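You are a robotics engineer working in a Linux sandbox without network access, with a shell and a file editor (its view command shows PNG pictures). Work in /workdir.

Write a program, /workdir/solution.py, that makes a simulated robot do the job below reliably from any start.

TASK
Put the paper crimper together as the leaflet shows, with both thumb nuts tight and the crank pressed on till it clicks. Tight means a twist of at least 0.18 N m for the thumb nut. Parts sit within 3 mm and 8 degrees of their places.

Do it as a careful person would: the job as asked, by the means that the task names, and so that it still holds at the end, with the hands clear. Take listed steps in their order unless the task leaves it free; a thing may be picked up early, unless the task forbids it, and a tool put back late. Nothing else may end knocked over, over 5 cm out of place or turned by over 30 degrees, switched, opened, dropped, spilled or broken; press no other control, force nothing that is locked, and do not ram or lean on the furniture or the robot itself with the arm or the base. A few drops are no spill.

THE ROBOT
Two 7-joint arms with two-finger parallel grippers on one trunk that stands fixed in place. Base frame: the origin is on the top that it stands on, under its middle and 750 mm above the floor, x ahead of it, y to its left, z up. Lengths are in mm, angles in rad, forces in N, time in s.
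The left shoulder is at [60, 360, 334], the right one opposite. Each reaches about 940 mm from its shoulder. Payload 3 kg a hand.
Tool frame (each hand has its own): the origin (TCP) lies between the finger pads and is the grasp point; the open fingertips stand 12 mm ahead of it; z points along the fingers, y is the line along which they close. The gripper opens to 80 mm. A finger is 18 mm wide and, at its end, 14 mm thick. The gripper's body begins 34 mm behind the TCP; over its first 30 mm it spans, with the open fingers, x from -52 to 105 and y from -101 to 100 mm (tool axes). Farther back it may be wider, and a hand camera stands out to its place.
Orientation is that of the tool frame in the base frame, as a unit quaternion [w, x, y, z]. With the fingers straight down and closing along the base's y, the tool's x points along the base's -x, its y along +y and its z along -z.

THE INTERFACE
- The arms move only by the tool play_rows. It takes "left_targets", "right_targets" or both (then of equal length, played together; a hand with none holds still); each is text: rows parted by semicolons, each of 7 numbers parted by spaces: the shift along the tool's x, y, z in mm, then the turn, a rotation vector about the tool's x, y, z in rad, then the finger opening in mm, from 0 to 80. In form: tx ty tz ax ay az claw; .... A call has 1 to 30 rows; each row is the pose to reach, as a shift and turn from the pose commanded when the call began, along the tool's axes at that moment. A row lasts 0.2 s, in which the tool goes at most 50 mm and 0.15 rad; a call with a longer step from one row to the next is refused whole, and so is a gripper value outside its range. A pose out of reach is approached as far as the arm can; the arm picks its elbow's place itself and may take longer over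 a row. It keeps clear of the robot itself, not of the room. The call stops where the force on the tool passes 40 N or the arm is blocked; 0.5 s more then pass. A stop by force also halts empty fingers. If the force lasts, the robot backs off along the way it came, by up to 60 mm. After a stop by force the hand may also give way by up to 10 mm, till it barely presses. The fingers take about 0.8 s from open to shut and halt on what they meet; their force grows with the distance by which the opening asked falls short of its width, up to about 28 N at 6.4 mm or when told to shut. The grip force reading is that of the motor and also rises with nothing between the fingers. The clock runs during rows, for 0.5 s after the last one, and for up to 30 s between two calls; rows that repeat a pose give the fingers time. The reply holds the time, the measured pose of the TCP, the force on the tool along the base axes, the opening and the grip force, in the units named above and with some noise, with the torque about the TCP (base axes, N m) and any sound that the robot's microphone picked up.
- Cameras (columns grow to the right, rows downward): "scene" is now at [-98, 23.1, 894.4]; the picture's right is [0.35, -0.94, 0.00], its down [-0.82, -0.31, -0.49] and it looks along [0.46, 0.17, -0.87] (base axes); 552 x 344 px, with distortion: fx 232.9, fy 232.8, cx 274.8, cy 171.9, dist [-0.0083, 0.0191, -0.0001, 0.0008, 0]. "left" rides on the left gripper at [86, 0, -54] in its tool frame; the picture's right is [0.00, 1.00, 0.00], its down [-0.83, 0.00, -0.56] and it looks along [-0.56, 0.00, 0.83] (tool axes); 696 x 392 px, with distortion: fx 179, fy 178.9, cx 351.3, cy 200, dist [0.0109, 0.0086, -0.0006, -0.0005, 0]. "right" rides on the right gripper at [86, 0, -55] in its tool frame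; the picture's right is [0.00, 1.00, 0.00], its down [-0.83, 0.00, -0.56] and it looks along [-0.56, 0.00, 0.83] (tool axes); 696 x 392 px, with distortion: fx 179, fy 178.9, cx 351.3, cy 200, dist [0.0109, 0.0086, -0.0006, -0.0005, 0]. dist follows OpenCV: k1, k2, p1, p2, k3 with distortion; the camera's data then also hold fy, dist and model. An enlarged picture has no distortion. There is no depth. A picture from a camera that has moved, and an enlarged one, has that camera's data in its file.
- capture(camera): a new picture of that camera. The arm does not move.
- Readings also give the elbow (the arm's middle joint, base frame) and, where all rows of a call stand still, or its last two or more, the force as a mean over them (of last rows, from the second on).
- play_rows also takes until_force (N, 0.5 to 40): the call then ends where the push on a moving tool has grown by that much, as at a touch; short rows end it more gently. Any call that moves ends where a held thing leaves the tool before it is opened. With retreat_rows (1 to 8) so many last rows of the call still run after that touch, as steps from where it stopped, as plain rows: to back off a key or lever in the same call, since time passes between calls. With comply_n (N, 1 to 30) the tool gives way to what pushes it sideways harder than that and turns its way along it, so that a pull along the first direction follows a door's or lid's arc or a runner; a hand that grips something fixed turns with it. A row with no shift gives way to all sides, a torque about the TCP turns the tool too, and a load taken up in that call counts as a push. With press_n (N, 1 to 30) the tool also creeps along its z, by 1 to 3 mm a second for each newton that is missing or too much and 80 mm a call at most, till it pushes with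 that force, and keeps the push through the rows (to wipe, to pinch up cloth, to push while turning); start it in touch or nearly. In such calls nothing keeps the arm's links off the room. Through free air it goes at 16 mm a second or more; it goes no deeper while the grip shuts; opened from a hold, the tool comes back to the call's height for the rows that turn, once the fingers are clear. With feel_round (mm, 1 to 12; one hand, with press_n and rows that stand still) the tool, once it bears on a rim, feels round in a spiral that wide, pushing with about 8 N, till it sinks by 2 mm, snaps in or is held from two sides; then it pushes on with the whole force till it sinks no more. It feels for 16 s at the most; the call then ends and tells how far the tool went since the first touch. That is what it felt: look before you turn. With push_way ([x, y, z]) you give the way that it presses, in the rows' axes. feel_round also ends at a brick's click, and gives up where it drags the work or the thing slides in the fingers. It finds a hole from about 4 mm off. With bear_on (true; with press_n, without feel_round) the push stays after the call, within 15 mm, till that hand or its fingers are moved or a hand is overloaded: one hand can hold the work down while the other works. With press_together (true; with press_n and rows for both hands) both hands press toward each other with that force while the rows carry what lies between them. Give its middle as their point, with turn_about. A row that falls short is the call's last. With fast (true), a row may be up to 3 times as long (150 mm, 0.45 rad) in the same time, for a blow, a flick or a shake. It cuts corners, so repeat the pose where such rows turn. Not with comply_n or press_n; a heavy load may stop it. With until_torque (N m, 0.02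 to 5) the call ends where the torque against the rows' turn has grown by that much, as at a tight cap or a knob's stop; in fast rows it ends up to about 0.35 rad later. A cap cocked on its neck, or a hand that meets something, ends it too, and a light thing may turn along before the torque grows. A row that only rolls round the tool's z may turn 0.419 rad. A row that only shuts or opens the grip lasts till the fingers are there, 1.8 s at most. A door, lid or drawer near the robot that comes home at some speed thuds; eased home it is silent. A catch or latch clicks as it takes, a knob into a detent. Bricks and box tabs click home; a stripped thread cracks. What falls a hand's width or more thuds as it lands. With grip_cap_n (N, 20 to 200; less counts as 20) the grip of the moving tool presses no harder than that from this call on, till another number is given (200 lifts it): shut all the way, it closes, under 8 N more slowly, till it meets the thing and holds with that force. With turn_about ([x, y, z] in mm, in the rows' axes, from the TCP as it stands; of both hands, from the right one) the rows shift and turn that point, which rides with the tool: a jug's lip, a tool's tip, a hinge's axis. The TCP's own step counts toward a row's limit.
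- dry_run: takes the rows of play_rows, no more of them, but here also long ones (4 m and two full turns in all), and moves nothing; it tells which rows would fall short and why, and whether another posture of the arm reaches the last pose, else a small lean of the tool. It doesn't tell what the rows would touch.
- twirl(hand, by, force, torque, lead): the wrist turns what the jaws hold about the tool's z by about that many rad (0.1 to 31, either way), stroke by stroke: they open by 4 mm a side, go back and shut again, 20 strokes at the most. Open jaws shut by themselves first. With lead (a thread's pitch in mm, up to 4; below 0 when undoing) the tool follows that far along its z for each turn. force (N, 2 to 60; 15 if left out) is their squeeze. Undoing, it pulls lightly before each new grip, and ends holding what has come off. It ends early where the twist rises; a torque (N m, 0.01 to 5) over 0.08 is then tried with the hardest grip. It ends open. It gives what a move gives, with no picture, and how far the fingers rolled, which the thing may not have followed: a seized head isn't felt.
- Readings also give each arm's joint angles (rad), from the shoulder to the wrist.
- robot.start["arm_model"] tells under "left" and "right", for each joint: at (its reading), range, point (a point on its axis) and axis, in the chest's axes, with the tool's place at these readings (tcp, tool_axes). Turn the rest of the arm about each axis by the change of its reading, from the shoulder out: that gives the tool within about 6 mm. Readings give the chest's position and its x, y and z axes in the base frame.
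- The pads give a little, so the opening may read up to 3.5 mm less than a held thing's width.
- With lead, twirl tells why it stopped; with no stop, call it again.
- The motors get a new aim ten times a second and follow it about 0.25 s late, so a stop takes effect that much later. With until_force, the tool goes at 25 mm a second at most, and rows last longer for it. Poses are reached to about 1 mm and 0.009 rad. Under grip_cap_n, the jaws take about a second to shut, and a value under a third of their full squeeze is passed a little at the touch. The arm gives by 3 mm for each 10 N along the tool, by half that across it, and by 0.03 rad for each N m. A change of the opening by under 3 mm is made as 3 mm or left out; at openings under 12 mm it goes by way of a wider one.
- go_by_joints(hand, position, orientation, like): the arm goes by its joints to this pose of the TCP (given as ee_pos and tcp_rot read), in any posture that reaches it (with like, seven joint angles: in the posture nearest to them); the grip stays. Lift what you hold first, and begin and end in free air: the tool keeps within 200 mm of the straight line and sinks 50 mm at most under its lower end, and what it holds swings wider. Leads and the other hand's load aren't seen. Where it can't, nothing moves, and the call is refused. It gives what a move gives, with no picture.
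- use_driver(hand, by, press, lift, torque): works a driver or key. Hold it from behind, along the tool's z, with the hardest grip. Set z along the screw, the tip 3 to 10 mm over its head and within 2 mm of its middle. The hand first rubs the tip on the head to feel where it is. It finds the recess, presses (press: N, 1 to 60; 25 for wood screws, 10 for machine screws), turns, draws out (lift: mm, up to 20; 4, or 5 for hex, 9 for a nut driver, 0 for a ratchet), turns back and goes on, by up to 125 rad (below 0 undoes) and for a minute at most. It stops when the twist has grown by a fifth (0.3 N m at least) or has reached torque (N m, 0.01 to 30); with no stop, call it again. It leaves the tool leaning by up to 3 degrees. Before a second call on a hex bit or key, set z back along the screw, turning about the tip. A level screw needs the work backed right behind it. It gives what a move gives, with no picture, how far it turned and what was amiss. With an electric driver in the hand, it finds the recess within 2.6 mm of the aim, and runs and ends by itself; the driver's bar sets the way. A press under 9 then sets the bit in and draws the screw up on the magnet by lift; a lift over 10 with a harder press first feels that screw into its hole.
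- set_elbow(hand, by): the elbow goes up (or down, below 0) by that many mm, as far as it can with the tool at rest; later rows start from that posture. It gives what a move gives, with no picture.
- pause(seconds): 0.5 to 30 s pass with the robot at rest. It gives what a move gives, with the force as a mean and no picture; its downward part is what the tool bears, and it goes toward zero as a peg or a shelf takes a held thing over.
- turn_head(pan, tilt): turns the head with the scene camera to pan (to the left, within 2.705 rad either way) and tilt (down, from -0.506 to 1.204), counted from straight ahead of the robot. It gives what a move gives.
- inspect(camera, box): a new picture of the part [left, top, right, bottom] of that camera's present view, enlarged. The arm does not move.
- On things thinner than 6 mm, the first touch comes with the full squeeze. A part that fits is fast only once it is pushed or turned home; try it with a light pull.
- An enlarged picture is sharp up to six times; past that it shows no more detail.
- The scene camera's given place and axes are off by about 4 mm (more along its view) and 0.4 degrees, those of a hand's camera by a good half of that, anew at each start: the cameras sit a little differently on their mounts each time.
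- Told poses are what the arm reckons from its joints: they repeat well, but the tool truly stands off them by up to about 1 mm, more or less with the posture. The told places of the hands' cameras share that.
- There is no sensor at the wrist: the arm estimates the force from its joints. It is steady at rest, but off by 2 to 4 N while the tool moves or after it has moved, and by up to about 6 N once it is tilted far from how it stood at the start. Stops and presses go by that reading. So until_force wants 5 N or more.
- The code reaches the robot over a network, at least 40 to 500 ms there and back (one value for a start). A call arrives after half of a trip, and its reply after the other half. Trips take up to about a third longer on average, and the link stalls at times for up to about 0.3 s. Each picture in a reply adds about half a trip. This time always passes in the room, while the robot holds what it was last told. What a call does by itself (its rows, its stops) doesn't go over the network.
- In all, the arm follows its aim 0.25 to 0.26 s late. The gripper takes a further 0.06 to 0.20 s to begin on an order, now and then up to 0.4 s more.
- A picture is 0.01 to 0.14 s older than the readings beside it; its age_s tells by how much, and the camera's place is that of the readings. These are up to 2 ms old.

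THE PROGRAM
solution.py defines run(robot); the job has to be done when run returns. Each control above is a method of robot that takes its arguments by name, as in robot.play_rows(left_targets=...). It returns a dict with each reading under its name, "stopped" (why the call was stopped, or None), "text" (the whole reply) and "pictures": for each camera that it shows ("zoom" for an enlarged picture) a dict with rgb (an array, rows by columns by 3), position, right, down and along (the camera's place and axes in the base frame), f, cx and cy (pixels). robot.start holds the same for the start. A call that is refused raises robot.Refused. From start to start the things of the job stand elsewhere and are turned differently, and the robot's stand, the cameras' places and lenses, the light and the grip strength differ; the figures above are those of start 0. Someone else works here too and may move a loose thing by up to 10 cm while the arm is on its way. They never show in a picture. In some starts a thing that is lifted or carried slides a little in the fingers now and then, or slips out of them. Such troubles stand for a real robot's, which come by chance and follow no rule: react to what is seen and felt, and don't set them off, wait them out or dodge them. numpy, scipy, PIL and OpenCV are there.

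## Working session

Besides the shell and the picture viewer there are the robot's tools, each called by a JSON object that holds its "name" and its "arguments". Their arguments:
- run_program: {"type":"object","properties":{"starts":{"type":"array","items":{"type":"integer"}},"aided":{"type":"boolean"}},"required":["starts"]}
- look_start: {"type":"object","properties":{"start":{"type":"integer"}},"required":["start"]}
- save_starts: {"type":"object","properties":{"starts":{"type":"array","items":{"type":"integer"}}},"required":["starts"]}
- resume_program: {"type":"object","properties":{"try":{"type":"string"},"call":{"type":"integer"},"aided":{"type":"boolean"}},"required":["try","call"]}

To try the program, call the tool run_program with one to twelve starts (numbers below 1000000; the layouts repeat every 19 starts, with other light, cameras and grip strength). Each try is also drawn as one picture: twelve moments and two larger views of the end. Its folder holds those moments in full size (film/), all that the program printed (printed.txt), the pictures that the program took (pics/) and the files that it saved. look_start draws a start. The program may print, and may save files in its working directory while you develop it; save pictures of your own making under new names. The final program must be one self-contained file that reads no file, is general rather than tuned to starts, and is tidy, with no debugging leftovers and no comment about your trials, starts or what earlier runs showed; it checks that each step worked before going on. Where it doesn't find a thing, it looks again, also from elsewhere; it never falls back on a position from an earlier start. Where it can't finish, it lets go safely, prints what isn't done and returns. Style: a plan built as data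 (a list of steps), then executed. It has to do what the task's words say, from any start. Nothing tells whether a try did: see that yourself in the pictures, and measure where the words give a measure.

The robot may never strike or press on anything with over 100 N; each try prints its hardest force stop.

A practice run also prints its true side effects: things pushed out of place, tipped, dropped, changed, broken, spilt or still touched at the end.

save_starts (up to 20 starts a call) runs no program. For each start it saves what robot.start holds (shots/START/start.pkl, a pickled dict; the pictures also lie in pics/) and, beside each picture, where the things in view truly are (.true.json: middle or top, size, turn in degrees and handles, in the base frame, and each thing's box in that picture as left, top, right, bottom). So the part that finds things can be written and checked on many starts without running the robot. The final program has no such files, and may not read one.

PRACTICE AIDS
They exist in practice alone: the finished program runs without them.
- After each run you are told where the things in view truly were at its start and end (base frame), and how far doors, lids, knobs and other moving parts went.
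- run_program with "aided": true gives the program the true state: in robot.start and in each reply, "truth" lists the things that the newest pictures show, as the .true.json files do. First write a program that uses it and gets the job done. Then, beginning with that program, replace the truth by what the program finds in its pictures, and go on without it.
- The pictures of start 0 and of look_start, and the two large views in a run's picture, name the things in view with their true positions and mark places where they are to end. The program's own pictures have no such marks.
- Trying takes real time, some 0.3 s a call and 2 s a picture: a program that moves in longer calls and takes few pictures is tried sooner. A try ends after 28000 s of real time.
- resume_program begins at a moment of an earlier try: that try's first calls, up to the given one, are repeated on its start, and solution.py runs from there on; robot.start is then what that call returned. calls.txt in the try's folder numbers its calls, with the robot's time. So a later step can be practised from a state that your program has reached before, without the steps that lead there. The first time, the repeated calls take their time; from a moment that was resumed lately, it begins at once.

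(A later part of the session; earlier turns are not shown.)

```bash
cd /workdir && cat src/10_geometry.py src/20_shapes.py src/30_vision.py
```

```text
"""Puts the paper crimper together with a two-armed robot.

The scene camera finds the parts by colour and outline; the hands' cameras then measure them
and the base from close by. Every grasp is chosen by reach and clearance, every insertion is
guarded by force, and every step is checked. PLAN, at the end, lists the steps.
"""
from collections import namedtuple
from functools import lru_cache
from itertools import product

import cv2
import numpy as np
from numpy.linalg import inv, norm
from scipy.spatial.distance import cdist
from scipy.spatial.transform import Rotation

UP = np.array([0.0, 0.0, 1.0])


# ---------------------------------------------------------------- poses (4 x 4, mm)

def pose(position=(0, 0, 0), rotation=np.eye(3)):
    T = np.eye(4)
    T[:3, :3], T[:3, 3] = rotation, position
    return T


def shift(x=0.0, y=0.0, z=0.0):
    return pose((x, y, z))


def turn(axis, degrees):
    return pose(rotation=Rotation.from_euler(axis, degrees, degrees=True).as_matrix())


def twist(v):
    return pose(v[:3], Rotation.from_rotvec(v[3:]).as_matrix())


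def untwist(T):
    return np.r_[T[:3, 3], Rotation.from_matrix(T[:3, :3]).as_rotvec()]


def carry(T, points):
    return np.asarray(points, float) @ T[:3, :3].T + T[:3, 3]


def heading(T):
    """Direction of the x axis seen from above, in degrees."""
    return np.degrees(np.arctan2(T[1, 0], T[0, 0]))


def lean(T):
    """Angle of the z axis from the vertical, in degrees."""
    return np.degrees(np.arccos(np.clip(T[2, 2], -1, 1)))


def wrap(angle, period=360.0):
    return (angle + period / 2) % period - period / 2


def downward(position, yaw, pitch=0.0):
    """Tool pose with the fingers down; a positive pitch raises the hand's camera."""
    return pose(position) @ turn('z', yaw) @ turn('y', 180 + pitch)


# ---------------------------------------------------------------- shapes of the things

def ring(x, y, z, radius, count=32):
    """Outline samples: rows of a point and the tangent there."""
    a = np.arange(count) * 2 * np.pi / count
    c, s, o = np.cos(a), np.sin(a), np.zeros(count)
    return np.c_[x + radius * c, y + radius * s, z + o, -s, c, o]


def line(a, b, count, spare=0.08):
    a, b = np.array(a, float), np.array(b, float)
    along = np.linspace(spare, 1 - spare, count)[:, None]
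    return np.c_[a + along * (b - a), np.tile((b - a) / norm(b - a), (count, 1))]


def polygon(corners, z, count, spare=0.08):
    return np.vstack([line([*a, z], [*b, z], count, spare)
                      for a, b in zip(corners, np.roll(corners, -1, 0))])


def rectangle(x0, x1, y0, y1, z, count):
    return polygon(np.array([[x0, y0], [x1, y0], [x1, y1], [x0, y1]]), z, count)


def span(a, b, pitch):
    return np.linspace(a, b, int(np.ceil(abs(b - a) / pitch)) + 1)


def hulls(rods=(), boxes=()):
    """Points that span each of the convex pieces."""
    pieces = [np.vstack([ring(x, y, z, radius, 16)[:, :3] for z in ends])
              for x, y, radius, *ends in rods]
    return pieces + [np.array(list(product(box[:2], box[2:4], box[4:]))) for box in boxes]


class Shape:
    """A rigid thing: its visible edges, and its bulk as upright rods and boxes.

    A rod is (x, y, radius, foot, top), a box (x0, x1, y0, y1, z0, z1).
    The sides of the rods in `smooth` show as straight edges.
    """

    def __init__(self, edges, rods=(), boxes=(), smooth=()):
        self.edges = np.vstack(edges)
        self.rods, self.boxes, self.smooth = list(rods), list(boxes), list(smooth)
        self.hulls = hulls(self.rods, self.boxes)
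        skin = [self.edges[:, :3]]
        for x, y, radius, foot, top in self.rods:
            count = int(radius * 1.5) + 4
            skin += [ring(x, y, z, radius, count)[:, :3] for z in span(foot, top, 7)]
        for x0, x1, y0, y1, z0, z1 in self.boxes:
            count = int(max(x1 - x0, y1 - y0) / 6) + 2
            skin += [rectangle(x0, x1, y0, y1, z, count)[:, :3] for z in (z0, z1)]
            skin.append([(x, y, z1) for x in span(x0, x1, 13) for y in span(y0, y1, 13)])
        self.skin = np.vstack(skin)
        self.middle = (self.skin.min(0) + self.skin.max(0)) / 2
        self.radius = norm(self.skin - self.middle, axis=1).max()

    def outline(self, eye):
        rows = [self.edges]
        for x, y, radius, foot, top in self.smooth:
            bearing = np.arctan2(eye[1] - y, eye[0] - x)
            half = np.arccos(min(radius / np.hypot(eye[0] - x, eye[1] - y), 1))
            for a in (bearing - half, bearing + half):
                at = x + radius * np.cos(a), y + radius * np.sin(a)
                rows.append(line([*at, foot], [*at, top], min(int((top - foot) / 2) + 2, 14)))
        return np.vstack(rows)

    def hides(self, eye, points, grow):
        """Which points lie behind the bulk, grown by so many mm, seen from the eye."""
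        ray = points - eye
        ray[np.abs(ray) < 1e-9] = 1e-9
        hidden = np.zeros(len(points), bool)
        for x, y, radius, foot, top in self.rods:
            off = eye[:2] - (x, y)
            a, b = (ray[:, :2] ** 2).sum(1), ray[:, :2] @ off
            root = np.sqrt(np.maximum(b * b - a * (off @ off - (radius + grow) ** 2), 0))
            ends = (np.array([[foot - grow], [top + grow]]) - eye[2]) / ray[:, 2]
            enter = np.maximum((-b - root) / a, ends.min(0))
            leave = np.minimum((-b + root) / a, ends.max(0))
            hidden |= (enter < leave) & (enter < 1) & (leave > 0)
        for box in self.boxes:
            low = (np.array(box[0::2]) - grow - eye) / ray
            high = (np.array(box[1::2]) + grow - eye) / ray
            enter, leave = np.minimum(low, high).max(1), np.maximum(low, high).min(1)
            hidden |= (enter < leave) & (enter < 1) & (leave > 0)
        return hidden


TEETH = 14
TOOTH = 360 / TEETH
PLATE_TOP, PIN_TOP, POST_TOP = 15.5, 35.0, 75.0
PIN_X, POST_X = 21.3, 65.0


def base_shape(straight_edges=True):
    """The x axis points from the white pin to the pink one."""
    edges, rods = [], []
    for side in (-1, 1):
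        edges += [ring(side * PIN_X, 0, PLATE_TOP + 0.05, 16.75, 40),
                  ring(side * PIN_X, 0, PLATE_TOP + 0.6, 8, 20),
                  ring(side * PIN_X, 0, PIN_TOP, 3, 20), ring(side * POST_X, 0, POST_TOP, 3, 32)]
        rods += [(side * PIN_X, 0, 4, PLATE_TOP + 1, PIN_TOP - 1),
                 (side * POST_X, 0, 4, PLATE_TOP + 1, POST_TOP - 1)]
    if straight_edges:
        edges += [rectangle(-82.1, 82.1, -42.2, 42.2, PLATE_TOP - 0.1, 16),
                  rectangle(-82.4, 82.4, -42.4, 42.4, 0.6, 16)]
    plate = (-82.1, 82.1, -42.2, 42.2, 0.6, PLATE_TOP - 0.1)
    return Shape(edges, rods, [plate], rods if straight_edges else ())


def roller_shape(height):
    """A tooth points along x."""
    corners = np.array([(r * np.cos(a + w / r), r * np.sin(a + w / r))
                        for a in np.radians(TOOTH * np.arange(TEETH))
                        for r, w in ((17.4, -2.7), (24, -1.05), (24, 1.05), (17.4, 2.7))])
    shaft = (0, 0, 4, 37, height - 1)
    edges = [polygon(corners, 36, 2, 0.3), polygon(corners, 0, 2, 0.3), ring(0, 0, height, 2.8, 16)]
    return Shape(edges, [(0, 0, 22.5, 0.5, 35), (0, 0, 17.4, 0, 36), shaft], smooth=[shaft])


def sleeve_shape():
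    body = (0, 0, 9.15, 0.5, 38.5)
    edges = [ring(0, 0, 0.5, 9.15), ring(0, 0, 38.5, 9.15), ring(0, 0, 0.3, 4.5, 20),
             ring(0, 0, 38.7, 4.5, 20)]
    return Shape(edges, [body], smooth=[body])


def bridge_shape():
    edges = [rectangle(-77.8, 77.8, -13.9, 13.9, z, 14) for z in (0.1, 7.9)]
    edges += [ring(x, 0, z, 4.7, 20) for x in (-POST_X, -PIN_X, PIN_X, POST_X) for z in (0.1, 7.9)]
    return Shape(edges, boxes=[(-77.8, 77.8, -13.9, 13.9, 0.1, 7.9)])


def nut_shape():
    wheel, boss = (0, 0, 14.3, 5.2, 13.9), (0, 0, 8, 0.2, 5.2)
    edges = [ring(0, 0, 13.9, 14.3, 48), ring(0, 0, 5.2, 14.3, 48), ring(0, 0, 0.2, 8, 24),
             ring(0, 0, 13.9, 4.4, 20), ring(0, 0, 0.2, 4.4, 20)]
    return Shape(edges, [wheel, boss], smooth=[wheel])


def crank_shape():
    """The hub stands on the origin, the arm runs along x to the knob."""
    hub, knob = (0, 0, 9, 0.5, 25.3), (35.2, 0, 8, 32, 46)
    edges = [ring(0, 0, 0.3, 8.8), ring(0, 0, 14, 9), ring(0, 0, 25.7, 8.6),
             ring(35.2, 0, 47.6, 7.1)]
    for z in (18.7, 25.2):
        edges += [line([10, y, z], [41.5, y, z], 10) for y in (-5.3, 5.3)]
        edges.append(line([41.9, -5, z], [41.9, 5, z], 3))
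    return Shape(edges, [hub, knob, (35.2, 0, 5, 25.5, 32), (35.2, 0, 7.1, 46, 47.6)],
                 [(0, 41.9, -5.3, 5.3, 18.7, 25.2)], [hub, knob])


def board_shape(pegs, blocks):
    edges = [rectangle(-90, 90, -100, 100, 5.8, 24)]
    edges += [ring(x, y, top, radius, 12) for x, y, radius, _, top in pegs]
    edges += [rectangle(*block[:4], block[5], 2) for block in blocks]
    return Shape(edges, pegs, [(-90, 90, -100, 100, 0, 5.8)] + blocks, pegs)


def leaflet_shape():
    """The sheet, with y running up from the middle of its foot."""
    return Shape([rectangle(-210, 210, 0, 297, 0, 60)], boxes=[(-210, 210, 0, 297, -4, 0)])


PAD_BACK, PAD_TIP, PAD_HALF = -5.0, 13.5, 9.0


@lru_cache(maxsize=None)
def finger_shape(opening):
    """The fingers and the gripper's body in the tool frame; the edges are those of the pads."""
    edges, boxes = [], [(-22, 22, -101, 101, -100, -34)]
    for side in (-1, 1):
        inner, outer = side * (opening / 2 + 1.5), side * (opening / 2 + 9.75)
        edges += [line([x, inner, z], [x, outer, z], 8, 0.15)
                  for x, z in ((8.85, PAD_BACK), (-8.85, PAD_BACK), (8.7, PAD_BACK + 15.5))]
        edges.append(line([8.85, outer, PAD_BACK], [8.7, outer, PAD_BACK + 15.5], 12))
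        for near, far, z0, z1 in ((0, 14, PAD_BACK, PAD_TIP), (8, 21, -16, PAD_BACK),
                                  (14, 28, -34, -14)):
            ys = sorted(side * (opening / 2 + y) for y in (near, far))
            boxes.append((-8.7, 8.7, *ys, z0, z1))
    return Shape(edges, boxes=boxes)


@lru_cache(maxsize=None)
def hand_shape(opening):
    """The fingers and the body, with the plug on one side of it and the camera on the other."""
    fingers = finger_shape(opening)
    return Shape([fingers.edges], boxes=fingers.boxes + [(-52, -20, -20, 20, -100, -48),
                                                         (20, 106, -35, 35, -100, -42)])


BASE_CIRCLES = base_shape(straight_edges=False)
TIP = Shape([ring(0, 0, 0, 2.9)], [(0, 0, 4, -10, -1)], smooth=[(0, 0, 4, -10, -1)])
SHAPES = {
    'base': base_shape(),
    'idler roller': roller_shape(48.2),
    'drive roller': roller_shape(63.2),
    'sleeve': sleeve_shape(),
    'bridge': bridge_shape(),
    'thumb nut': nut_shape(),
    'crank': crank_shape(),
    'leaflet': leaflet_shape(),
    'roller board': board_shape(
        [(x, -50.5, 3.4, 6, 21) for x in (-48, 48)],
        [(x - 4, x + 4, y, y + 7, 6, 22) for x in (-40, 40) for y in (23, 60)]),
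    'fittings board': board_shape(
        [(-50, -70, 3.2, 6, 22), (35, -70, 3.2, 6, 22), (-50, -3, 2.9, 6, 15),
         (35, -3, 2.9, 6, 15), (-35, 65, 3, 6, 18)], [(-5, 3, 59, 71, 6, 24)]),
}


class Assembly:
    """The shape of the base with the parts on it. Loose and toothed parts only hide the others."""

    def __init__(self, parts):
        base = SHAPES['base']
        self.middle, self.radius, self.skin = base.middle, base.radius, base.skin
        self.members = [(base, np.eye(4))] + [(part.shape, part.seat) for part in parts]
        self.showing = self.members[:1] + [
            (part.shape, part.seat) for part in parts
            if part.placed and part.kind in ('sleeve', 'bridge', 'thumb nut')]

    def outline(self, eye):
        outlines = [(shape.outline(carry(inv(T), eye)), T) for shape, T in self.showing]
        return np.vstack([np.c_[carry(T, rows[:, :3]), rows[:, 3:] @ T[:3, :3].T]
                          for rows, T in outlines])

    def hides(self, eye, points, grow):
        return np.any([shape.hides(carry(inv(T), eye), carry(inv(T), points), grow)
                       for shape, T in self.members], 0)

# ---------------------------------------------------------------- fitting shapes to pictures

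def camera_pose(picture):
    """The camera's x runs to the right, its y down and its z along the view."""
    axes = np.c_[picture['right'], picture['down'], picture['along']]
    return pose(picture['position'], Rotation.from_matrix(axes).as_matrix())


class View:
    """An undistorted picture, the pose of its camera, and what screens things from it."""

    def __init__(self, picture, offset=(0, 0, 0), mount_error=np.eye(4)):
        self.told = pose(offset) @ camera_pose(picture)
        self.pose = self.told @ mount_error
        self.f, self.centre = picture['f'], np.array([picture['cx'], picture['cy']])
        self.rgb = picture['rgb']
        self.size = np.array(self.rgb.shape[1::-1])
        lab = cv2.cvtColor(self.rgb.astype(np.float32) / 255, cv2.COLOR_RGB2Lab)
        self.lab = cv2.GaussianBlur(lab, (0, 0), 0.9) * np.float32([1, 1.3, 1.3])
        self.screens = []

    def project(self, points):
        d = (points - self.pose[:3, 3]) @ self.pose[:3, :3]
        return self.f * d[..., :2] / np.maximum(d[..., 2:], 1) + self.centre

    def holds(self, pixels):
        return ((pixels > 3) & (pixels < self.size - 4)).all(-1)

    def seen(self, shape, T, around=()):
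        """The outline points of a shape that show in the picture, their pixels and normals."""
        eye = self.pose[:3, 3]
        own = carry(inv(T), eye)
        rows = shape.outline(own)
        rows = rows[~shape.hides(own, rows[:, :3], -0.15)]
        points = carry(T, rows[:, :3])
        pixels = self.project(points)
        shown = self.holds(pixels)
        for other, place in [*around, *self.screens]:
            back = inv(place)
            shown &= ~other.hides(carry(back, eye), carry(back, points), 0.6)
        along = self.project(points + 0.05 * rows[:, 3:] @ T[:3, :3].T) - pixels
        normals = along[:, ::-1] * [-1, 1] / np.maximum(norm(along, axis=1), 1e-9)[:, None]
        return points[shown], pixels[shown], normals[shown]

    def nearest_edges(self, pixels, normals, reach):
        """Signed distance in pixels along each normal to the likeliest edge, and its contrast."""
        steps = np.arange(-np.ceil(reach) - 2, np.ceil(reach) + 3)
        rungs = pixels[:, None] + steps[:, None] * normals[:, None]
        aside = normals[:, None, ::-1] * [1, -1]
        profile = sum(sample(self.lab, rungs + k * aside) for k in (-1.2, 0, 1.2)) / 3
        slope = norm(profile[:, 2:] - profile[:, :-2], axis=2) / 2
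        before, at, after = slope[:, :-2], slope[:, 1:-1], slope[:, 2:]
        merit = (at >= before) * (at >= after) * np.sqrt(at) * np.exp(-(steps[2:-2] / reach) ** 2)
        best = np.arange(len(pixels)), merit.argmax(1)
        a, b, c = before[best], at[best], after[best]
        found = merit[best] > 0
        fine = found * 0.5 * (a - c) / np.minimum(a - 2 * b + c, -1e-6)
        return steps[2:-2][best[1]] + fine, b * found

    def misfit(self, shape, T, around, reach):
        """For each outline point: its place, its pull in mm, the pull's direction and weight."""
        points, pixels, normals = self.seen(shape, T, around)
        if not len(points):
            return points, np.zeros(0), points, np.zeros(0)
        scale = self.f / ((points - self.pose[:3, 3]) @ self.pose[:3, 2])
        reach = max(reach, 1.5 / scale.mean())
        off, contrast = self.nearest_edges(pixels, normals, min(reach * scale.mean(), 60))
        ways = np.c_[normals, -(normals * (pixels - self.centre)).sum(1) / self.f]
        pull = off / scale
        weight = np.clip((contrast - 0.6) / 1.6, 0, 1) / (1 + (2.5 * pull / reach) ** 2)
        return points, pull, ways @ self.pose[:3, :3].T, weight


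def sample(image, pixels):
    pixels = pixels.astype(np.float32)
    return cv2.remap(image, pixels[..., 0], pixels[..., 1], cv2.INTER_LINEAR,
                     borderMode=cv2.BORDER_REPLICATE)


def lever(points, ways, frame):
    """How far each point moves along its way for a small twist of the frame."""
    R = frame[:3, :3]
    return np.c_[ways @ R, np.cross(points - frame[:3, 3], ways) @ R]


def fit(views, shape, T, slack, around=(), reach=3.0, axes=np.eye(3)):
    """Pulls the shape's outline onto the edges in the views.

    `slack` tells how far T may be off: along the axes in mm, then about them in degrees.
    """
    stiffness = (0.6 / (np.array(slack) * [1, 1, 1, *np.radians([1, 1, 1])])) ** 2
    frame = pose(carry(T, shape.middle), axes)
    start, moved = inv(frame) @ T, np.zeros(6)
    for reach in np.geomspace(reach, 0.5, 8):
        A, b = np.diag(stiffness), -stiffness * moved
        for view in views:
            points, pull, ways, weight = view.misfit(shape, T, around, reach)
            J = lever(points, ways, frame @ pose(moved[:3]))
            A, b = A + J.T @ (J * weight[:, None]), b + J.T @ (weight * pull)
        step = np.linalg.solve(A, b)
        moved = untwist(pose(moved[:3] + step[:3], (twist(step) @ twist(moved))[:3, :3]))
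        T = frame @ twist(moved) @ start
    return T


def support(views, shape, T, around=()):
    """The share of the shape's outline that lies on edges in the views."""
    reach = 1.5 if isinstance(shape, Assembly) else 0.9
    weights = [view.misfit(shape, T, around, reach)[3] for view in views]
    return sum(w.sum() for w in weights) / max(sum(len(w) for w in weights), 25)


def scatter(T, radius, count=8):
    """The pose, shifted sideways in all directions."""
    return [pose(step) @ T for step in ring(0, 0, 0, radius, count)[:, :3]]


def sighting(view, base):
    """Where one view alone shows the base."""
    def best(starts, reach):
        fits = [fit([view], SHAPES['base'], T, [6, 6, 6, 0.03, 0.03, 5], (), reach) for T in starts]
        return max(fits, key=lambda T: support([view], SHAPES['base'], T))

    rough = best([base, *scatter(base, 8), *scatter(base, 16, 12)], 7)
    return best([shift(z=z) @ T for T in (rough, *scatter(rough, 4, 4)) for z in (-6, 0, 6)], 5)


def fit_mount(base_views, base, pad_view, pads):
    """How a hand's camera truly sits, from views of the base and of the hand's own pads.

    At first the base is taken to lie on the table; the pads, once in reach, tell its height.
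    """
    sightings = np.array([sighting(view, base) for view in base_views])
    design = np.vstack([np.c_[np.eye(3)[:, :2], -view.told[:3, :3]] for view in base_views])
    x, y, *displaced = np.linalg.lstsq(design, sightings[:, :3, 3].ravel(), rcond=None)[0]
    error, base = pose(displaced), pose((x, y, 0), sightings[0, :3, :3])
    for reach in np.geomspace(3, 0.5, 16):
        coarse = reach > 1.8
        stiffness = np.r_[1e-3, 1e-3, 1e4 if coarse else 0.3, 2e3, 2e3, 1e-3, [0.1] * 3, [2e4] * 3]
        A, b = np.diag(stiffness), np.zeros(12)
        b[6:] = -stiffness[6:] * untwist(error)
        shape = SHAPES['base'] if coarse else BASE_CIRCLES
        subjects = [(view, shape, base, 1) for view in base_views]
        for view, shape, T, loose in subjects + [(pad_view, *pads, 0)] * (not coarse):
            view.pose = view.told @ error
            points, pull, ways, weight = view.misfit(shape, T, (), reach)
            J = np.c_[loose * lever(points, ways, base), -lever(points, ways, view.pose)]
            A, b = A + J.T @ (J * weight[:, None]), b + J.T @ (weight * pull)
        step = np.linalg.solve(A, b)
        base, error = base @ twist(step[:6]), error @ twist(step[6:])
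    return error, base
```

```bash
cd /workdir && cat src/40_survey.py src/50_arm.py
```

```text
# ---------------------------------------------------------------- finding things on the table

class Thing:
    """`rivals` are other ways in which it may lie, as changes to its pose.

    A part on the base has its pose there in `seat`, and is `placed` once seen to be right.
    """

    def __init__(self, kind, place, shape=None):
        self.kind, self.shape, self.pose = kind, shape or SHAPES[kind], place
        self.rivals, self.seat, self.placed = [], None, False

    def __iter__(self):
        return iter((self.shape, self.pose))

    @property
    def middle(self):
        return carry(self.pose, self.shape.middle)

    @property
    def skin(self):
        return carry(self.pose, self.shape.skin)

    def neighbours(self, things, gap=50):
        return [other for other in things if other is not self and other.kind != 'leaflet'
                and norm(other.middle - self.middle) < other.shape.radius + self.shape.radius + gap]


def attitudes(tilt, azimuths=(0,), spins=(0,)):
    return [turn('z', a) @ turn('y', tilt) @ turn('z', s) for a in azimuths for s in spins]


def roller_looks(tint, coloured_from, tilt_on_shaft):
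    standing = attitudes(0, np.arange(3) * TOOTH / 3) + attitudes(12, range(0, 360, 60), (0, 13))
    fallen = (attitudes(90, range(0, 360, 20), [TOOTH / 2])
              + attitudes(tilt_on_shaft, range(0, 360, 30), [TOOTH / 2]))
    return [(tint, hulls([(0, 0, 22, coloured_from, 36)]), standing),
            (tint, hulls([(0, 0, 21, 0, 36)]), fallen)]


BOARD_LOOKS = [('wood', hulls(boxes=[(-90, 90, -100, 100, 0, 6)]), attitudes(0, range(0, 360, 4)))]

# Colours as log(red / green) and log(blue / green), counted from the table top's.
TINTS = {'table': (0, 0), 'wood': (0.22, -0.18), 'teal': (-0.37, 0.2), 'white': (-0.05, 0.13),
         'pink': (0.42, 0.22), 'brass': (0.19, -0.7)}

# For each kind, in the order of the search: its colour, the coloured pieces, the ways it may rest.
LOOKS = {
    'base': [('teal', SHAPES['base'].hulls[-1:], attitudes(0, range(0, 180, 6)))],
    'leaflet': [('print', hulls(boxes=[(-210, 210, 0, 50, 0, 0)]),
                 [turn('z', a) @ turn('x', 63) for a in range(-120, -59, 3)])],
    'fittings board': BOARD_LOOKS,
    'roller board': BOARD_LOOKS,
    'bridge': [('teal', SHAPES['bridge'].hulls, attitudes(0, range(0, 180, 6)))],
    'drive roller': roller_looks('pink', 0, 127),
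    'idler roller': roller_looks('white', 33, 149),
    'crank': [('pink', SHAPES['crank'].hulls[::4],
               attitudes(90, range(0, 360, 10), (-90, 90)) + attitudes(0, range(0, 360, 20)))],
    'thumb nut': [('brass', SHAPES['thumb nut'].hulls,
                   attitudes(0) + attitudes(35, range(0, 360, 45)) + attitudes(180)
                   + attitudes(90, range(0, 360, 45)))],
    'sleeve': [('white', hulls([(0, 0, 9, 38, 39)]), attitudes(0)),
               ('white', hulls([(0, 0, 7.5, 0, 39)]), attitudes(90, range(0, 180, 12)))],
}
INVENTORY = [*LOOKS, 'thumb nut', 'sleeve']

# Flat things that others may lie on: half their length and width, and their height.
SLABS = {'base': (82.5, 42.5, PLATE_TOP),
         'roller board': (90, 100, 6), 'fittings board': (90, 100, 6)}
CRADLE_TOP = 18                     # the bridge lies on blocks of its board
LIKELY, SURE = 0.45, 0.56           # shares of an outline that have to lie on edges
WORK_AREA = (60, 540, -440, 500)    # x from, to; y from, to
MAST_SHADOW = 110                   # nearer to the trunk, the robot hides the table


def floor_height(things, points, grow=0.0):
    """The height of the table top, or of a slab on it, under the points."""
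    height = np.zeros(np.shape(points)[:-1])
    for thing in things:
        if thing.kind in SLABS:
            *halves, top = SLABS[thing.kind]
            over = np.abs(carry(inv(thing.pose), points)[..., :2]) < np.add(halves, grow)
            height = np.maximum(height, top * over.all(-1))
    return height


class Survey:
    """Pictures from one place, laid flat on the table at 1 mm a pixel and sorted by colour."""

    def __init__(self, views):
        self.views, self.eye = views, views[0].pose[:3, 3]
        x0, x1, y0, y1 = WORK_AREA
        self.corner = np.array([x0, y0])
        ground = np.dstack(np.meshgrid(np.arange(x0, x1), np.arange(y0, y1), [0.0]))
        rgb, central = np.zeros(ground.shape, np.float32), np.full(ground.shape[:2], 0.495)
        for view in views:
            pixels = view.project(ground)
            outward = np.abs(pixels / view.size - 0.5).max(-1)
            better = outward < central
            rgb[better], central[better] = sample(view.rgb, pixels)[better], outward[better]
        shown = (central < 0.495) & (norm(ground, axis=2) > MAST_SHADOW)
        level = np.log(cv2.GaussianBlur(rgb, (0, 0), 0.8) + 8)
        tint = level[..., ::2] - level[..., 1:2]
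        tint -= np.median(tint[shown][::7], 0)
        nearest = np.argmin([((tint - np.float32(t)) ** 2).sum(-1) for t in TINTS.values()], 0)
        self.fields = {name: np.float32(shown * (2 * (nearest == k) - 1))
                       for k, name in enumerate(TINTS)}
        self.fields['print'] = np.max([self.fields[name] for name in ('white', 'teal', 'pink')], 0)

    def flatten(self, points):
        drop = self.eye[2] / np.maximum(self.eye[2] - points[..., 2:], 1)
        return (self.eye + (points - self.eye) * drop)[..., :2] - self.corner

    def share(self, tint, points):
        return sample(self.fields[tint], self.flatten(points)[None]).mean()

    def cover(self, thing):
        """Takes a known thing out of the search; what may lie on it stays in."""
        own = {LOOKS[thing.kind][0][0]}
        others = {*self.fields} - (set() if thing.seat is None else {'brass'})
        for piece in thing.shape.hulls:
            outline = cv2.convexHull(np.int32(self.flatten(carry(thing.pose, piece)).round()))
            for tint in own if thing.kind in SLABS else own | others:
                cv2.fillConvexPoly(self.fields[tint], outline, 0)
                cv2.polylines(self.fields[tint], [outline], True, 0, 3)

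    def seeds(self, tint, size):
        """Places on the table behind the densest patches of a colour."""
        shrunk = cv2.resize(np.maximum(self.fields[tint], 0), None, fx=0.25, fy=0.25,
                            interpolation=cv2.INTER_AREA)
        near, wide = (cv2.GaussianBlur(shrunk, (0, 0), size / k) for k in (14, 6))
        density = near - wide
        peaks = np.argwhere((density > 0.08) & (density == cv2.dilate(density, np.ones((5, 5)))))
        peaks = sorted(peaks, key=lambda peak: -density[tuple(peak)])
        return [np.r_[4 * peak[::-1] + 1.5 + self.corner, 0] for peak in peaks[:10]]

    def match(self, tint, pieces, T, size):
        """Slides a silhouette over its colour; gives the best match (1 at most) and that pose."""
        outlines = [self.flatten(carry(T, piece)) for piece in pieces]
        grain, roam = max(1, round(size / 55)), 12 + np.ptp(pieces[0], axis=0).max() / 2
        low = np.vstack(outlines).min(0) - 5 * grain
        extent = np.int32((np.vstack(outlines).max(0) - low) / grain + 6)
        inside = np.zeros(extent[::-1], np.uint8)
        for outline in outlines:
            corners = np.int32((outline - low) / grain * 16)
            cv2.fillConvexPoly(inside, cv2.convexHull(corners), 1, shift=4)
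        rim = cv2.dilate(inside, np.ones((7, 7))) - inside
        steps = int(roam / grain)
        window = cv2.warpAffine(self.fields[tint], np.c_[np.eye(2) * grain, low - steps * grain],
                                tuple(extent + 2 * steps), flags=cv2.WARP_INVERSE_MAP)
        stencil = np.float32(inside / inside.sum() - rim / rim.sum()) / 2
        _, score, _, at = cv2.minMaxLoc(cv2.matchTemplate(window, stencil, cv2.TM_CCORR))
        nearer = 1 - carry(T, pieces[0]).mean(0)[2] / self.eye[2]
        return score, shift(*(np.array(at) - steps) * grain * nearer) @ T

    def rest_height(self, kind, things, point):
        """How high a thing rests that is seen in line with a point just over the table."""
        for thing in things:
            if thing.kind == 'bridge' and thing.seat is not None:
                eye, behind = carry(inv(thing.pose), [self.eye, point])
                if thing.shape.hides(eye, behind[None], 0)[0]:
                    return thing.skin[:, 2].max()
        floor = floor_height(things, point, grow=2)
        return CRADLE_TOP if kind == 'bridge' and floor else floor

    def guesses(self, kind, things):
        """Lists of matches and poses, one list for each patch of the thing's colour."""
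        shape = SHAPES[kind]
        for tint, pieces, rests in LOOKS[kind]:
            points = np.vstack(pieces)
            size = np.sqrt(np.prod(np.sort(np.ptp(points, axis=0))[1:]))
            for seed in self.seeds(tint, size):
                ray, matches = (self.eye - seed) / self.eye[2], []
                for R in rests:
                    middle = carry(R, points.mean(0))
                    height = middle[2] - carry(R, shape.skin)[:, 2].min()
                    height += self.rest_height(kind, things, seed + (height + 6) * ray)
                    T = pose(seed + height * ray - middle) @ R
                    matches.append(self.match(tint, pieces, T, size))
                yield sorted(matches, key=lambda match: -match[0])

    def find(self, kind, things, like=None):
        """The likeliest thing of a kind that is not among the known ones, or None.

        One that is `like` a thing seen before has that one's shape and points roughly its way.
        """
        best, found = 0, None
        for matches in sorted(self.guesses(kind, things), key=lambda m: -m[0][0])[:3]:
            for score, T in matches[:10]:
                if score < max(0.3, matches[0][0] - 0.12):
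                    break
                if like and T[:, 0] @ like.pose[:, 0] < 0:
                    T = T @ turn('z', 180)
                thing = Thing(kind, T, like.shape if like else None)
                around = thing.neighbours(things)
                if kind in SLABS or kind == 'leaflet':
                    views, slack, reach = self.views, [4, 4, 0.1, 0.1, 0.1, 4], 6
                else:
                    views = [min(self.views, key=lambda view: np.abs(
                        view.project(thing.middle) / view.size - 0.5).max())]
                    slack, reach = [4, 4, 0.5, 5, 5, 6], 4
                thing.pose = fit(views, thing.shape, T, slack, around, reach)
                edges = support(views, *thing, around)
                if score + edges > (0.9 if like else 1) and score + 2 * edges > best:
                    thing.rivals = [inv(thing.pose) @ rival for _, rival in matches[:18]]
                    best, found = score + 2 * edges, thing
        return found

    def pinker_end(self, base):
        """+1 where the base's x axis points to the pink pin, else -1."""
        shares = [self.share('pink', carry(base, ring(x, 0, PLATE_TOP, 12)[:, :3]))
                  for x in (-PIN_X, PIN_X)]
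        return 1 if shares[1] > shares[0] else -1


def upright(T):
    return pose(T[:3, 3]) @ turn('z', heading(T))


def jolts(shape, T, degrees, dice, count=30):
    """The pose, shifted by some mm and turned about the thing's middle at random."""
    spread = np.repeat([3.5, np.radians(degrees)], 3)
    about = pose(shape.middle)
    return [T @ about @ twist(dice.normal(0, spread)) @ inv(about) for _ in range(count)]


def locate(views, thing, things):
    """Measures a thing's pose in close views from two sides; tells whether it is there.

    A part that fits none of the expected poses well is sought in any attitude.
    """
    shape, around, flat = thing.shape, thing.neighbours(things), thing.kind in SLABS
    slack = [6, 6, 0.1, 0.03, 0.03, 10] if flat else [6, 6, 2, 6, 6, 10]

    def merit(T):
        points = carry(T, shape.skin)
        sunk = (floor_height(around, points, grow=-2) - points[:, 2]).max()
        return support(views, shape, T, around) - 0.1 * max(sunk - 3.5, 0)

    def best(starts, slack):
        return max((fit(views, shape, T, slack, around, 5) for T in starts), key=merit)

    starts = [thing.pose] + [thing.pose @ rival for rival in thing.rivals if not flat]
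    T = best(starts, slack)
    if merit(T) < SURE:
        T = best([T] + [near for start in starts[:4] for near in scatter(start, 9)], slack)
    dice, lead, enough = np.random.default_rng(0), T, SURE if thing.seat is None else LIKELY
    for degrees in (8, 30, 60, 8, 90, 30, 8):
        if merit(T) < enough and not flat:
            starts = jolts(shape, lead, degrees, dice) + jolts(shape, thing.pose, degrees, dice)
            lead = best([lead] + starts, [6, 6, 6, 20, 20, 20])
            T = lead if merit(lead) >= SURE else T
    if merit(T) < LIKELY:
        return False
    if lean(T) < 2:
        T = fit(views, shape, upright(T), [2, 2, slack[2], 0.01, 0.01, 5], around, 1)
    elif thing.kind in ('sleeve', 'thumb nut'):
        T = T @ turn('z', np.degrees(np.arctan2(T[2, 1], T[2, 0])))
    thing.pose, thing.rivals = T, []
    return True


# ---------------------------------------------------------------- the robot

class Setback(Exception):
    """Something went wrong that a new look and a new attempt may mend."""


class Link:
    """The robot's controls and its newest readings."""

    def __init__(self, robot):
        self.robot, self.readings, self.sounds = robot, robot.start, []

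    def call(self, control, **arguments):
        try:
            reply = getattr(self.robot, control)(**arguments)
        except self.robot.Refused as refusal:
            raise Setback(f'{control} was refused: {refusal}') from None
        if 'left_ee_pos' in reply:
            self.readings = reply
        self.sounds += [text for text in reply['text'].splitlines() if text.startswith('heard')]
        return reply


class Camera:
    def __init__(self, link, name):
        picture = link.readings['pictures'][name]
        self.link, self.name = link, name
        self.f, self.centre = picture['f'], np.array([picture['cx'], picture['cy']])
        self.size = np.array(picture['rgb'].shape[1::-1])
        self.offset, self.mount_error = np.zeros(3), np.eye(4)

    def enlarge(self, place, points, margin):
        """A view that frames the points, with the camera at that place."""
        local = carry(inv(place), points)
        depth = np.maximum(local[:, 2:], 10)
        pixels = self.f * local[:, :2] / depth + self.centre
        spare = margin * self.f / depth.mean()
        low, high = pixels.min(0) - spare, pixels.max(0) + spare
        half = self.size / 2 * np.clip(((high - low) / self.size).max(), 1 / 6, 1)
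        middle = np.clip((low + high) / 2, half, self.size - half)
        box = [int(round(edge)) for edge in (*(middle - half), *(middle + half))]
        reply = self.link.call('inspect', camera=self.name, box=box)
        return View(reply['pictures']['zoom'], self.offset, self.mount_error)


JOINT_MARGINS = np.array([0.5, 0.4, 0.5, 0.25, 0.5, 0.4, 0.6])


class Chain:
    """Kinematics of one arm, for many postures at once."""

    def __init__(self, start, side):
        model = start['arm_model'][side]
        chest = pose(start['chest position'], np.array(start['chest axes']).T)
        self.at = np.array(model['at'])
        self.low, self.high = np.array(model['range']).T
        self.points = carry(chest, model['point'])
        axes = np.array(model['axis']) @ chest[:3, :3].T
        self.axes = axes / norm(axes, axis=1)[:, None]
        self.skews = np.array([np.cross(np.eye(3), axis) for axis in self.axes])
        tool = Rotation.from_matrix(np.array(model['tool_axes']).T).as_matrix()
        self.tool = chest @ pose(model['tcp'], tool)

    def forward(self, q):
        """Tool poses, and a point on each joint's axis and that axis."""
        T = np.tile(np.eye(4), (len(q), 1, 1))
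        points, axes = np.empty((2, len(q), 7, 3))
        for i, skew in enumerate(self.skews):
            R = T[:, :3, :3]
            points[:, i], axes[:, i] = R @ self.points[i] + T[:, :3, 3], R @ self.axes[i]
            angle = (q[:, i] - self.at[i])[:, None, None]
            R = R @ (np.eye(3) + np.sin(angle) * skew + (1 - np.cos(angle)) * (skew @ skew))
            T[:, :3, :3], T[:, :3, 3] = R, points[:, i] - R @ self.points[i]
        return T @ self.tool, points, axes

    def solve(self, goals, q, rounds=45):
        """Postures near q that reach the goals, and what share of the margins they keep (or -1)."""
        middle, half = (self.low + self.high) / 2, (self.high - self.low) / 2
        for left in range(rounds, 0, -1):
            T, points, axes = self.forward(q)
            turns = Rotation.from_matrix(goals[:, :3, :3] @ T[:, :3, :3].transpose(0, 2, 1))
            error = np.c_[(goals - T)[:, :3, 3] / 300, turns.as_rotvec()]
            Jt = np.concatenate([np.cross(axes, T[:, None, :3, 3] - points) / 300, axes], 2)
            J = Jt.transpose(0, 2, 1)
            u = (q - middle) / half
            ease = -0.25 * (left > 6) * (u ** 5 + u * [0, 0, 0.5, 0, 0, 0, 0])
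            rest = error[..., None] - J @ ease[..., None]
            step = ease + (Jt @ np.linalg.solve(J @ Jt + 1e-3 * np.eye(6), rest))[..., 0]
            step *= 0.4 / np.maximum(np.abs(step).max(1, keepdims=True), 0.4)
            q = np.clip(q + step, self.low, self.high)
        room = (np.minimum(q - self.low, self.high - q) / JOINT_MARGINS).min(1)
        return q, np.where(np.abs(error).max(1) < 0.004, room, -1.0)


def rows_text(rows):
    return ';'.join(' '.join(f'{value:.4f}' for value in row) for row in rows)


class Arm:
    """One arm, its hand's camera, and the thing that it holds.

    That is the `load`, at `hold` in the tool frame; `taken_from` is the pose in which it lay.
    Rows count from the pose last commanded, so that pose is kept in `aim`.
    """

    def __init__(self, link, side):
        self.link, self.side = link, side
        self.chain, self.camera = Chain(link.readings, side), Camera(link, side)
        self.mount = inv(self.tool) @ camera_pose(link.readings['pictures'][side])
        self.aim, self.opening = self.tool, 80
        self.load = self.hold = self.taken_from = None

    def read(self, name):
        return self.link.readings[f'{self.side}_{name}']

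    @property
    def tool(self):
        w, *xyz = self.read('tcp_rot')
        return pose(self.read('ee_pos') + self.camera.offset,
                    Rotation.from_quat([*xyz, w]).as_matrix())

    @property
    def posture(self):
        return np.array(self.read('joint angles'))

    @property
    def twist_felt(self):
        """The torque against a roll about the tool's z."""
        return -np.dot(self.read('torque'), self.tool[:3, 2])

    @property
    def parked(self):
        return np.abs(self.posture - PARKED).max() < 0.35

    def settle(self, reply, aim):
        """Takes in a move's reply; tells whether the move ran to its end."""
        complete = not reply['stopped'] and 'out of reach' not in reply['text']
        lag = untwist(inv(self.tool) @ aim)
        most = np.repeat([0.7, 0.006], 3) * (1 if norm(self.read('ft_force')) < 6 else 10)
        self.aim = self.tool @ twist(np.clip(lag, -most, most) * complete)
        if self.load:
            self.load.pose = self.tool @ self.hold
            if self.read('width') < 4:
                lost, self.load = self.load, None
                raise Setback(f'the {lost.kind} is no longer in the hand')
        return complete

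    def play(self, rows, **options):
        reply = self.link.call('play_rows', **{f'{self.side}_targets': rows_text(rows)}, **options)
        self.opening = rows[-1][6]
        complete = self.settle(reply, self.aim @ twist(np.array(rows[-1][:6])))
        if 'press_n' in options:
            self.aim = self.tool
        return complete

    def move(self, goal, step=45, **options):
        """Goes straight to the goal, by so many mm a row; tells whether it got there."""
        while True:
            way = untwist(inv(self.aim) @ goal)
            if abs(way[5]) > 0.3 and norm(way[:3]) < 1 and norm(way[3:5]) < 0.01:
                return self.roll(way[5], **options)
            count = max(1, int(np.ceil(max(norm(way[:3]) / step, norm(way[3:]) / 0.14))))
            rows = [[*way * k / count, self.opening] for k in range(1, min(count, 30) + 1)]
            if not self.play(rows, **options):
                return False
            if count <= 30:
                return True

    def can_move(self, goal):
        rows = rows_text([[*untwist(inv(self.aim) @ goal), self.opening]])
        reply = self.link.call('dry_run', **{f'{self.side}_targets': rows})
        return 'would fall short' not in reply['text']

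    def roll(self, angle, advance=0.0, **options):
        """Turns about the tool's z and advances along it."""
        count = int(np.ceil(abs(angle) / 0.41))
        return self.play([[0, 0, advance * k / count, 0, 0, angle * k / count, self.opening]
                          for k in range(1, count + 1)], **options)

    def set_fingers(self, opening):
        self.play([[0, 0, 0, 0, 0, 0, opening]] * 2)
        return self.read('width')

    def go(self, posture, goal=None):
        """Goes by the joints to a posture, and tells whether it got there.

        The goal, if given, is the tool's exact pose in that posture.
        """
        goal = self.chain.forward(np.array([posture]))[0][0] if goal is None else goal
        *xyz, w = Rotation.from_matrix(goal[:3, :3]).as_quat().tolist()
        try:
            reply = self.link.call('go_by_joints', hand=self.side, like=list(map(float, posture)),
                                   position=(goal[:3, 3] - self.camera.offset).tolist(),
                                   orientation=[w, *xyz])
        except Setback:
            return self.glide(posture) and self.move(goal)
        if not self.settle(reply, goal):
            raise Setback(f'the {self.side} arm was stopped on its way')
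        return True

    def glide(self, posture):
        """Takes the tool along the same way in rows, which may pass nearer to the other arm."""
        count = int(np.abs(posture - self.posture).sum() / 0.01) + 2
        poses = self.chain.forward(np.linspace(self.posture, posture, count))[0]
        poses = shift(*self.camera.offset) @ poses
        steps = np.array([untwist(inv(a) @ b) for a, b in zip(poses, poses[1:])])
        shares = np.maximum(norm(steps[:, :3], axis=1) / 32, norm(steps[:, 3:], axis=1) / 0.11)
        marks = poses[1:][np.diff(shares.cumsum().astype(int), append=-1) != 0]
        for leg in np.array_split(marks, len(marks) // 16 + 1):
            if not self.play([[*untwist(inv(self.aim) @ T), self.opening] for T in leg]):
                return False
        return True

    def look(self, points, margin):
        view = self.camera.enlarge(self.tool @ self.mount, points, margin)
        view.screens = [(finger_shape(round(self.read('width'), 1)), self.tool)]
        view.screens += [tuple(self.load)] if self.load else []
        return view


def folded(swing, roll=0.0):
    """A posture with the hand high up and near the shoulder."""
    return np.array([swing, -0.6, 0, 2.42, 0, 1.32, roll])


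PARKED = np.array([-2.55, -0.2, 0, 2.15, 0, 1.6, 0])
```

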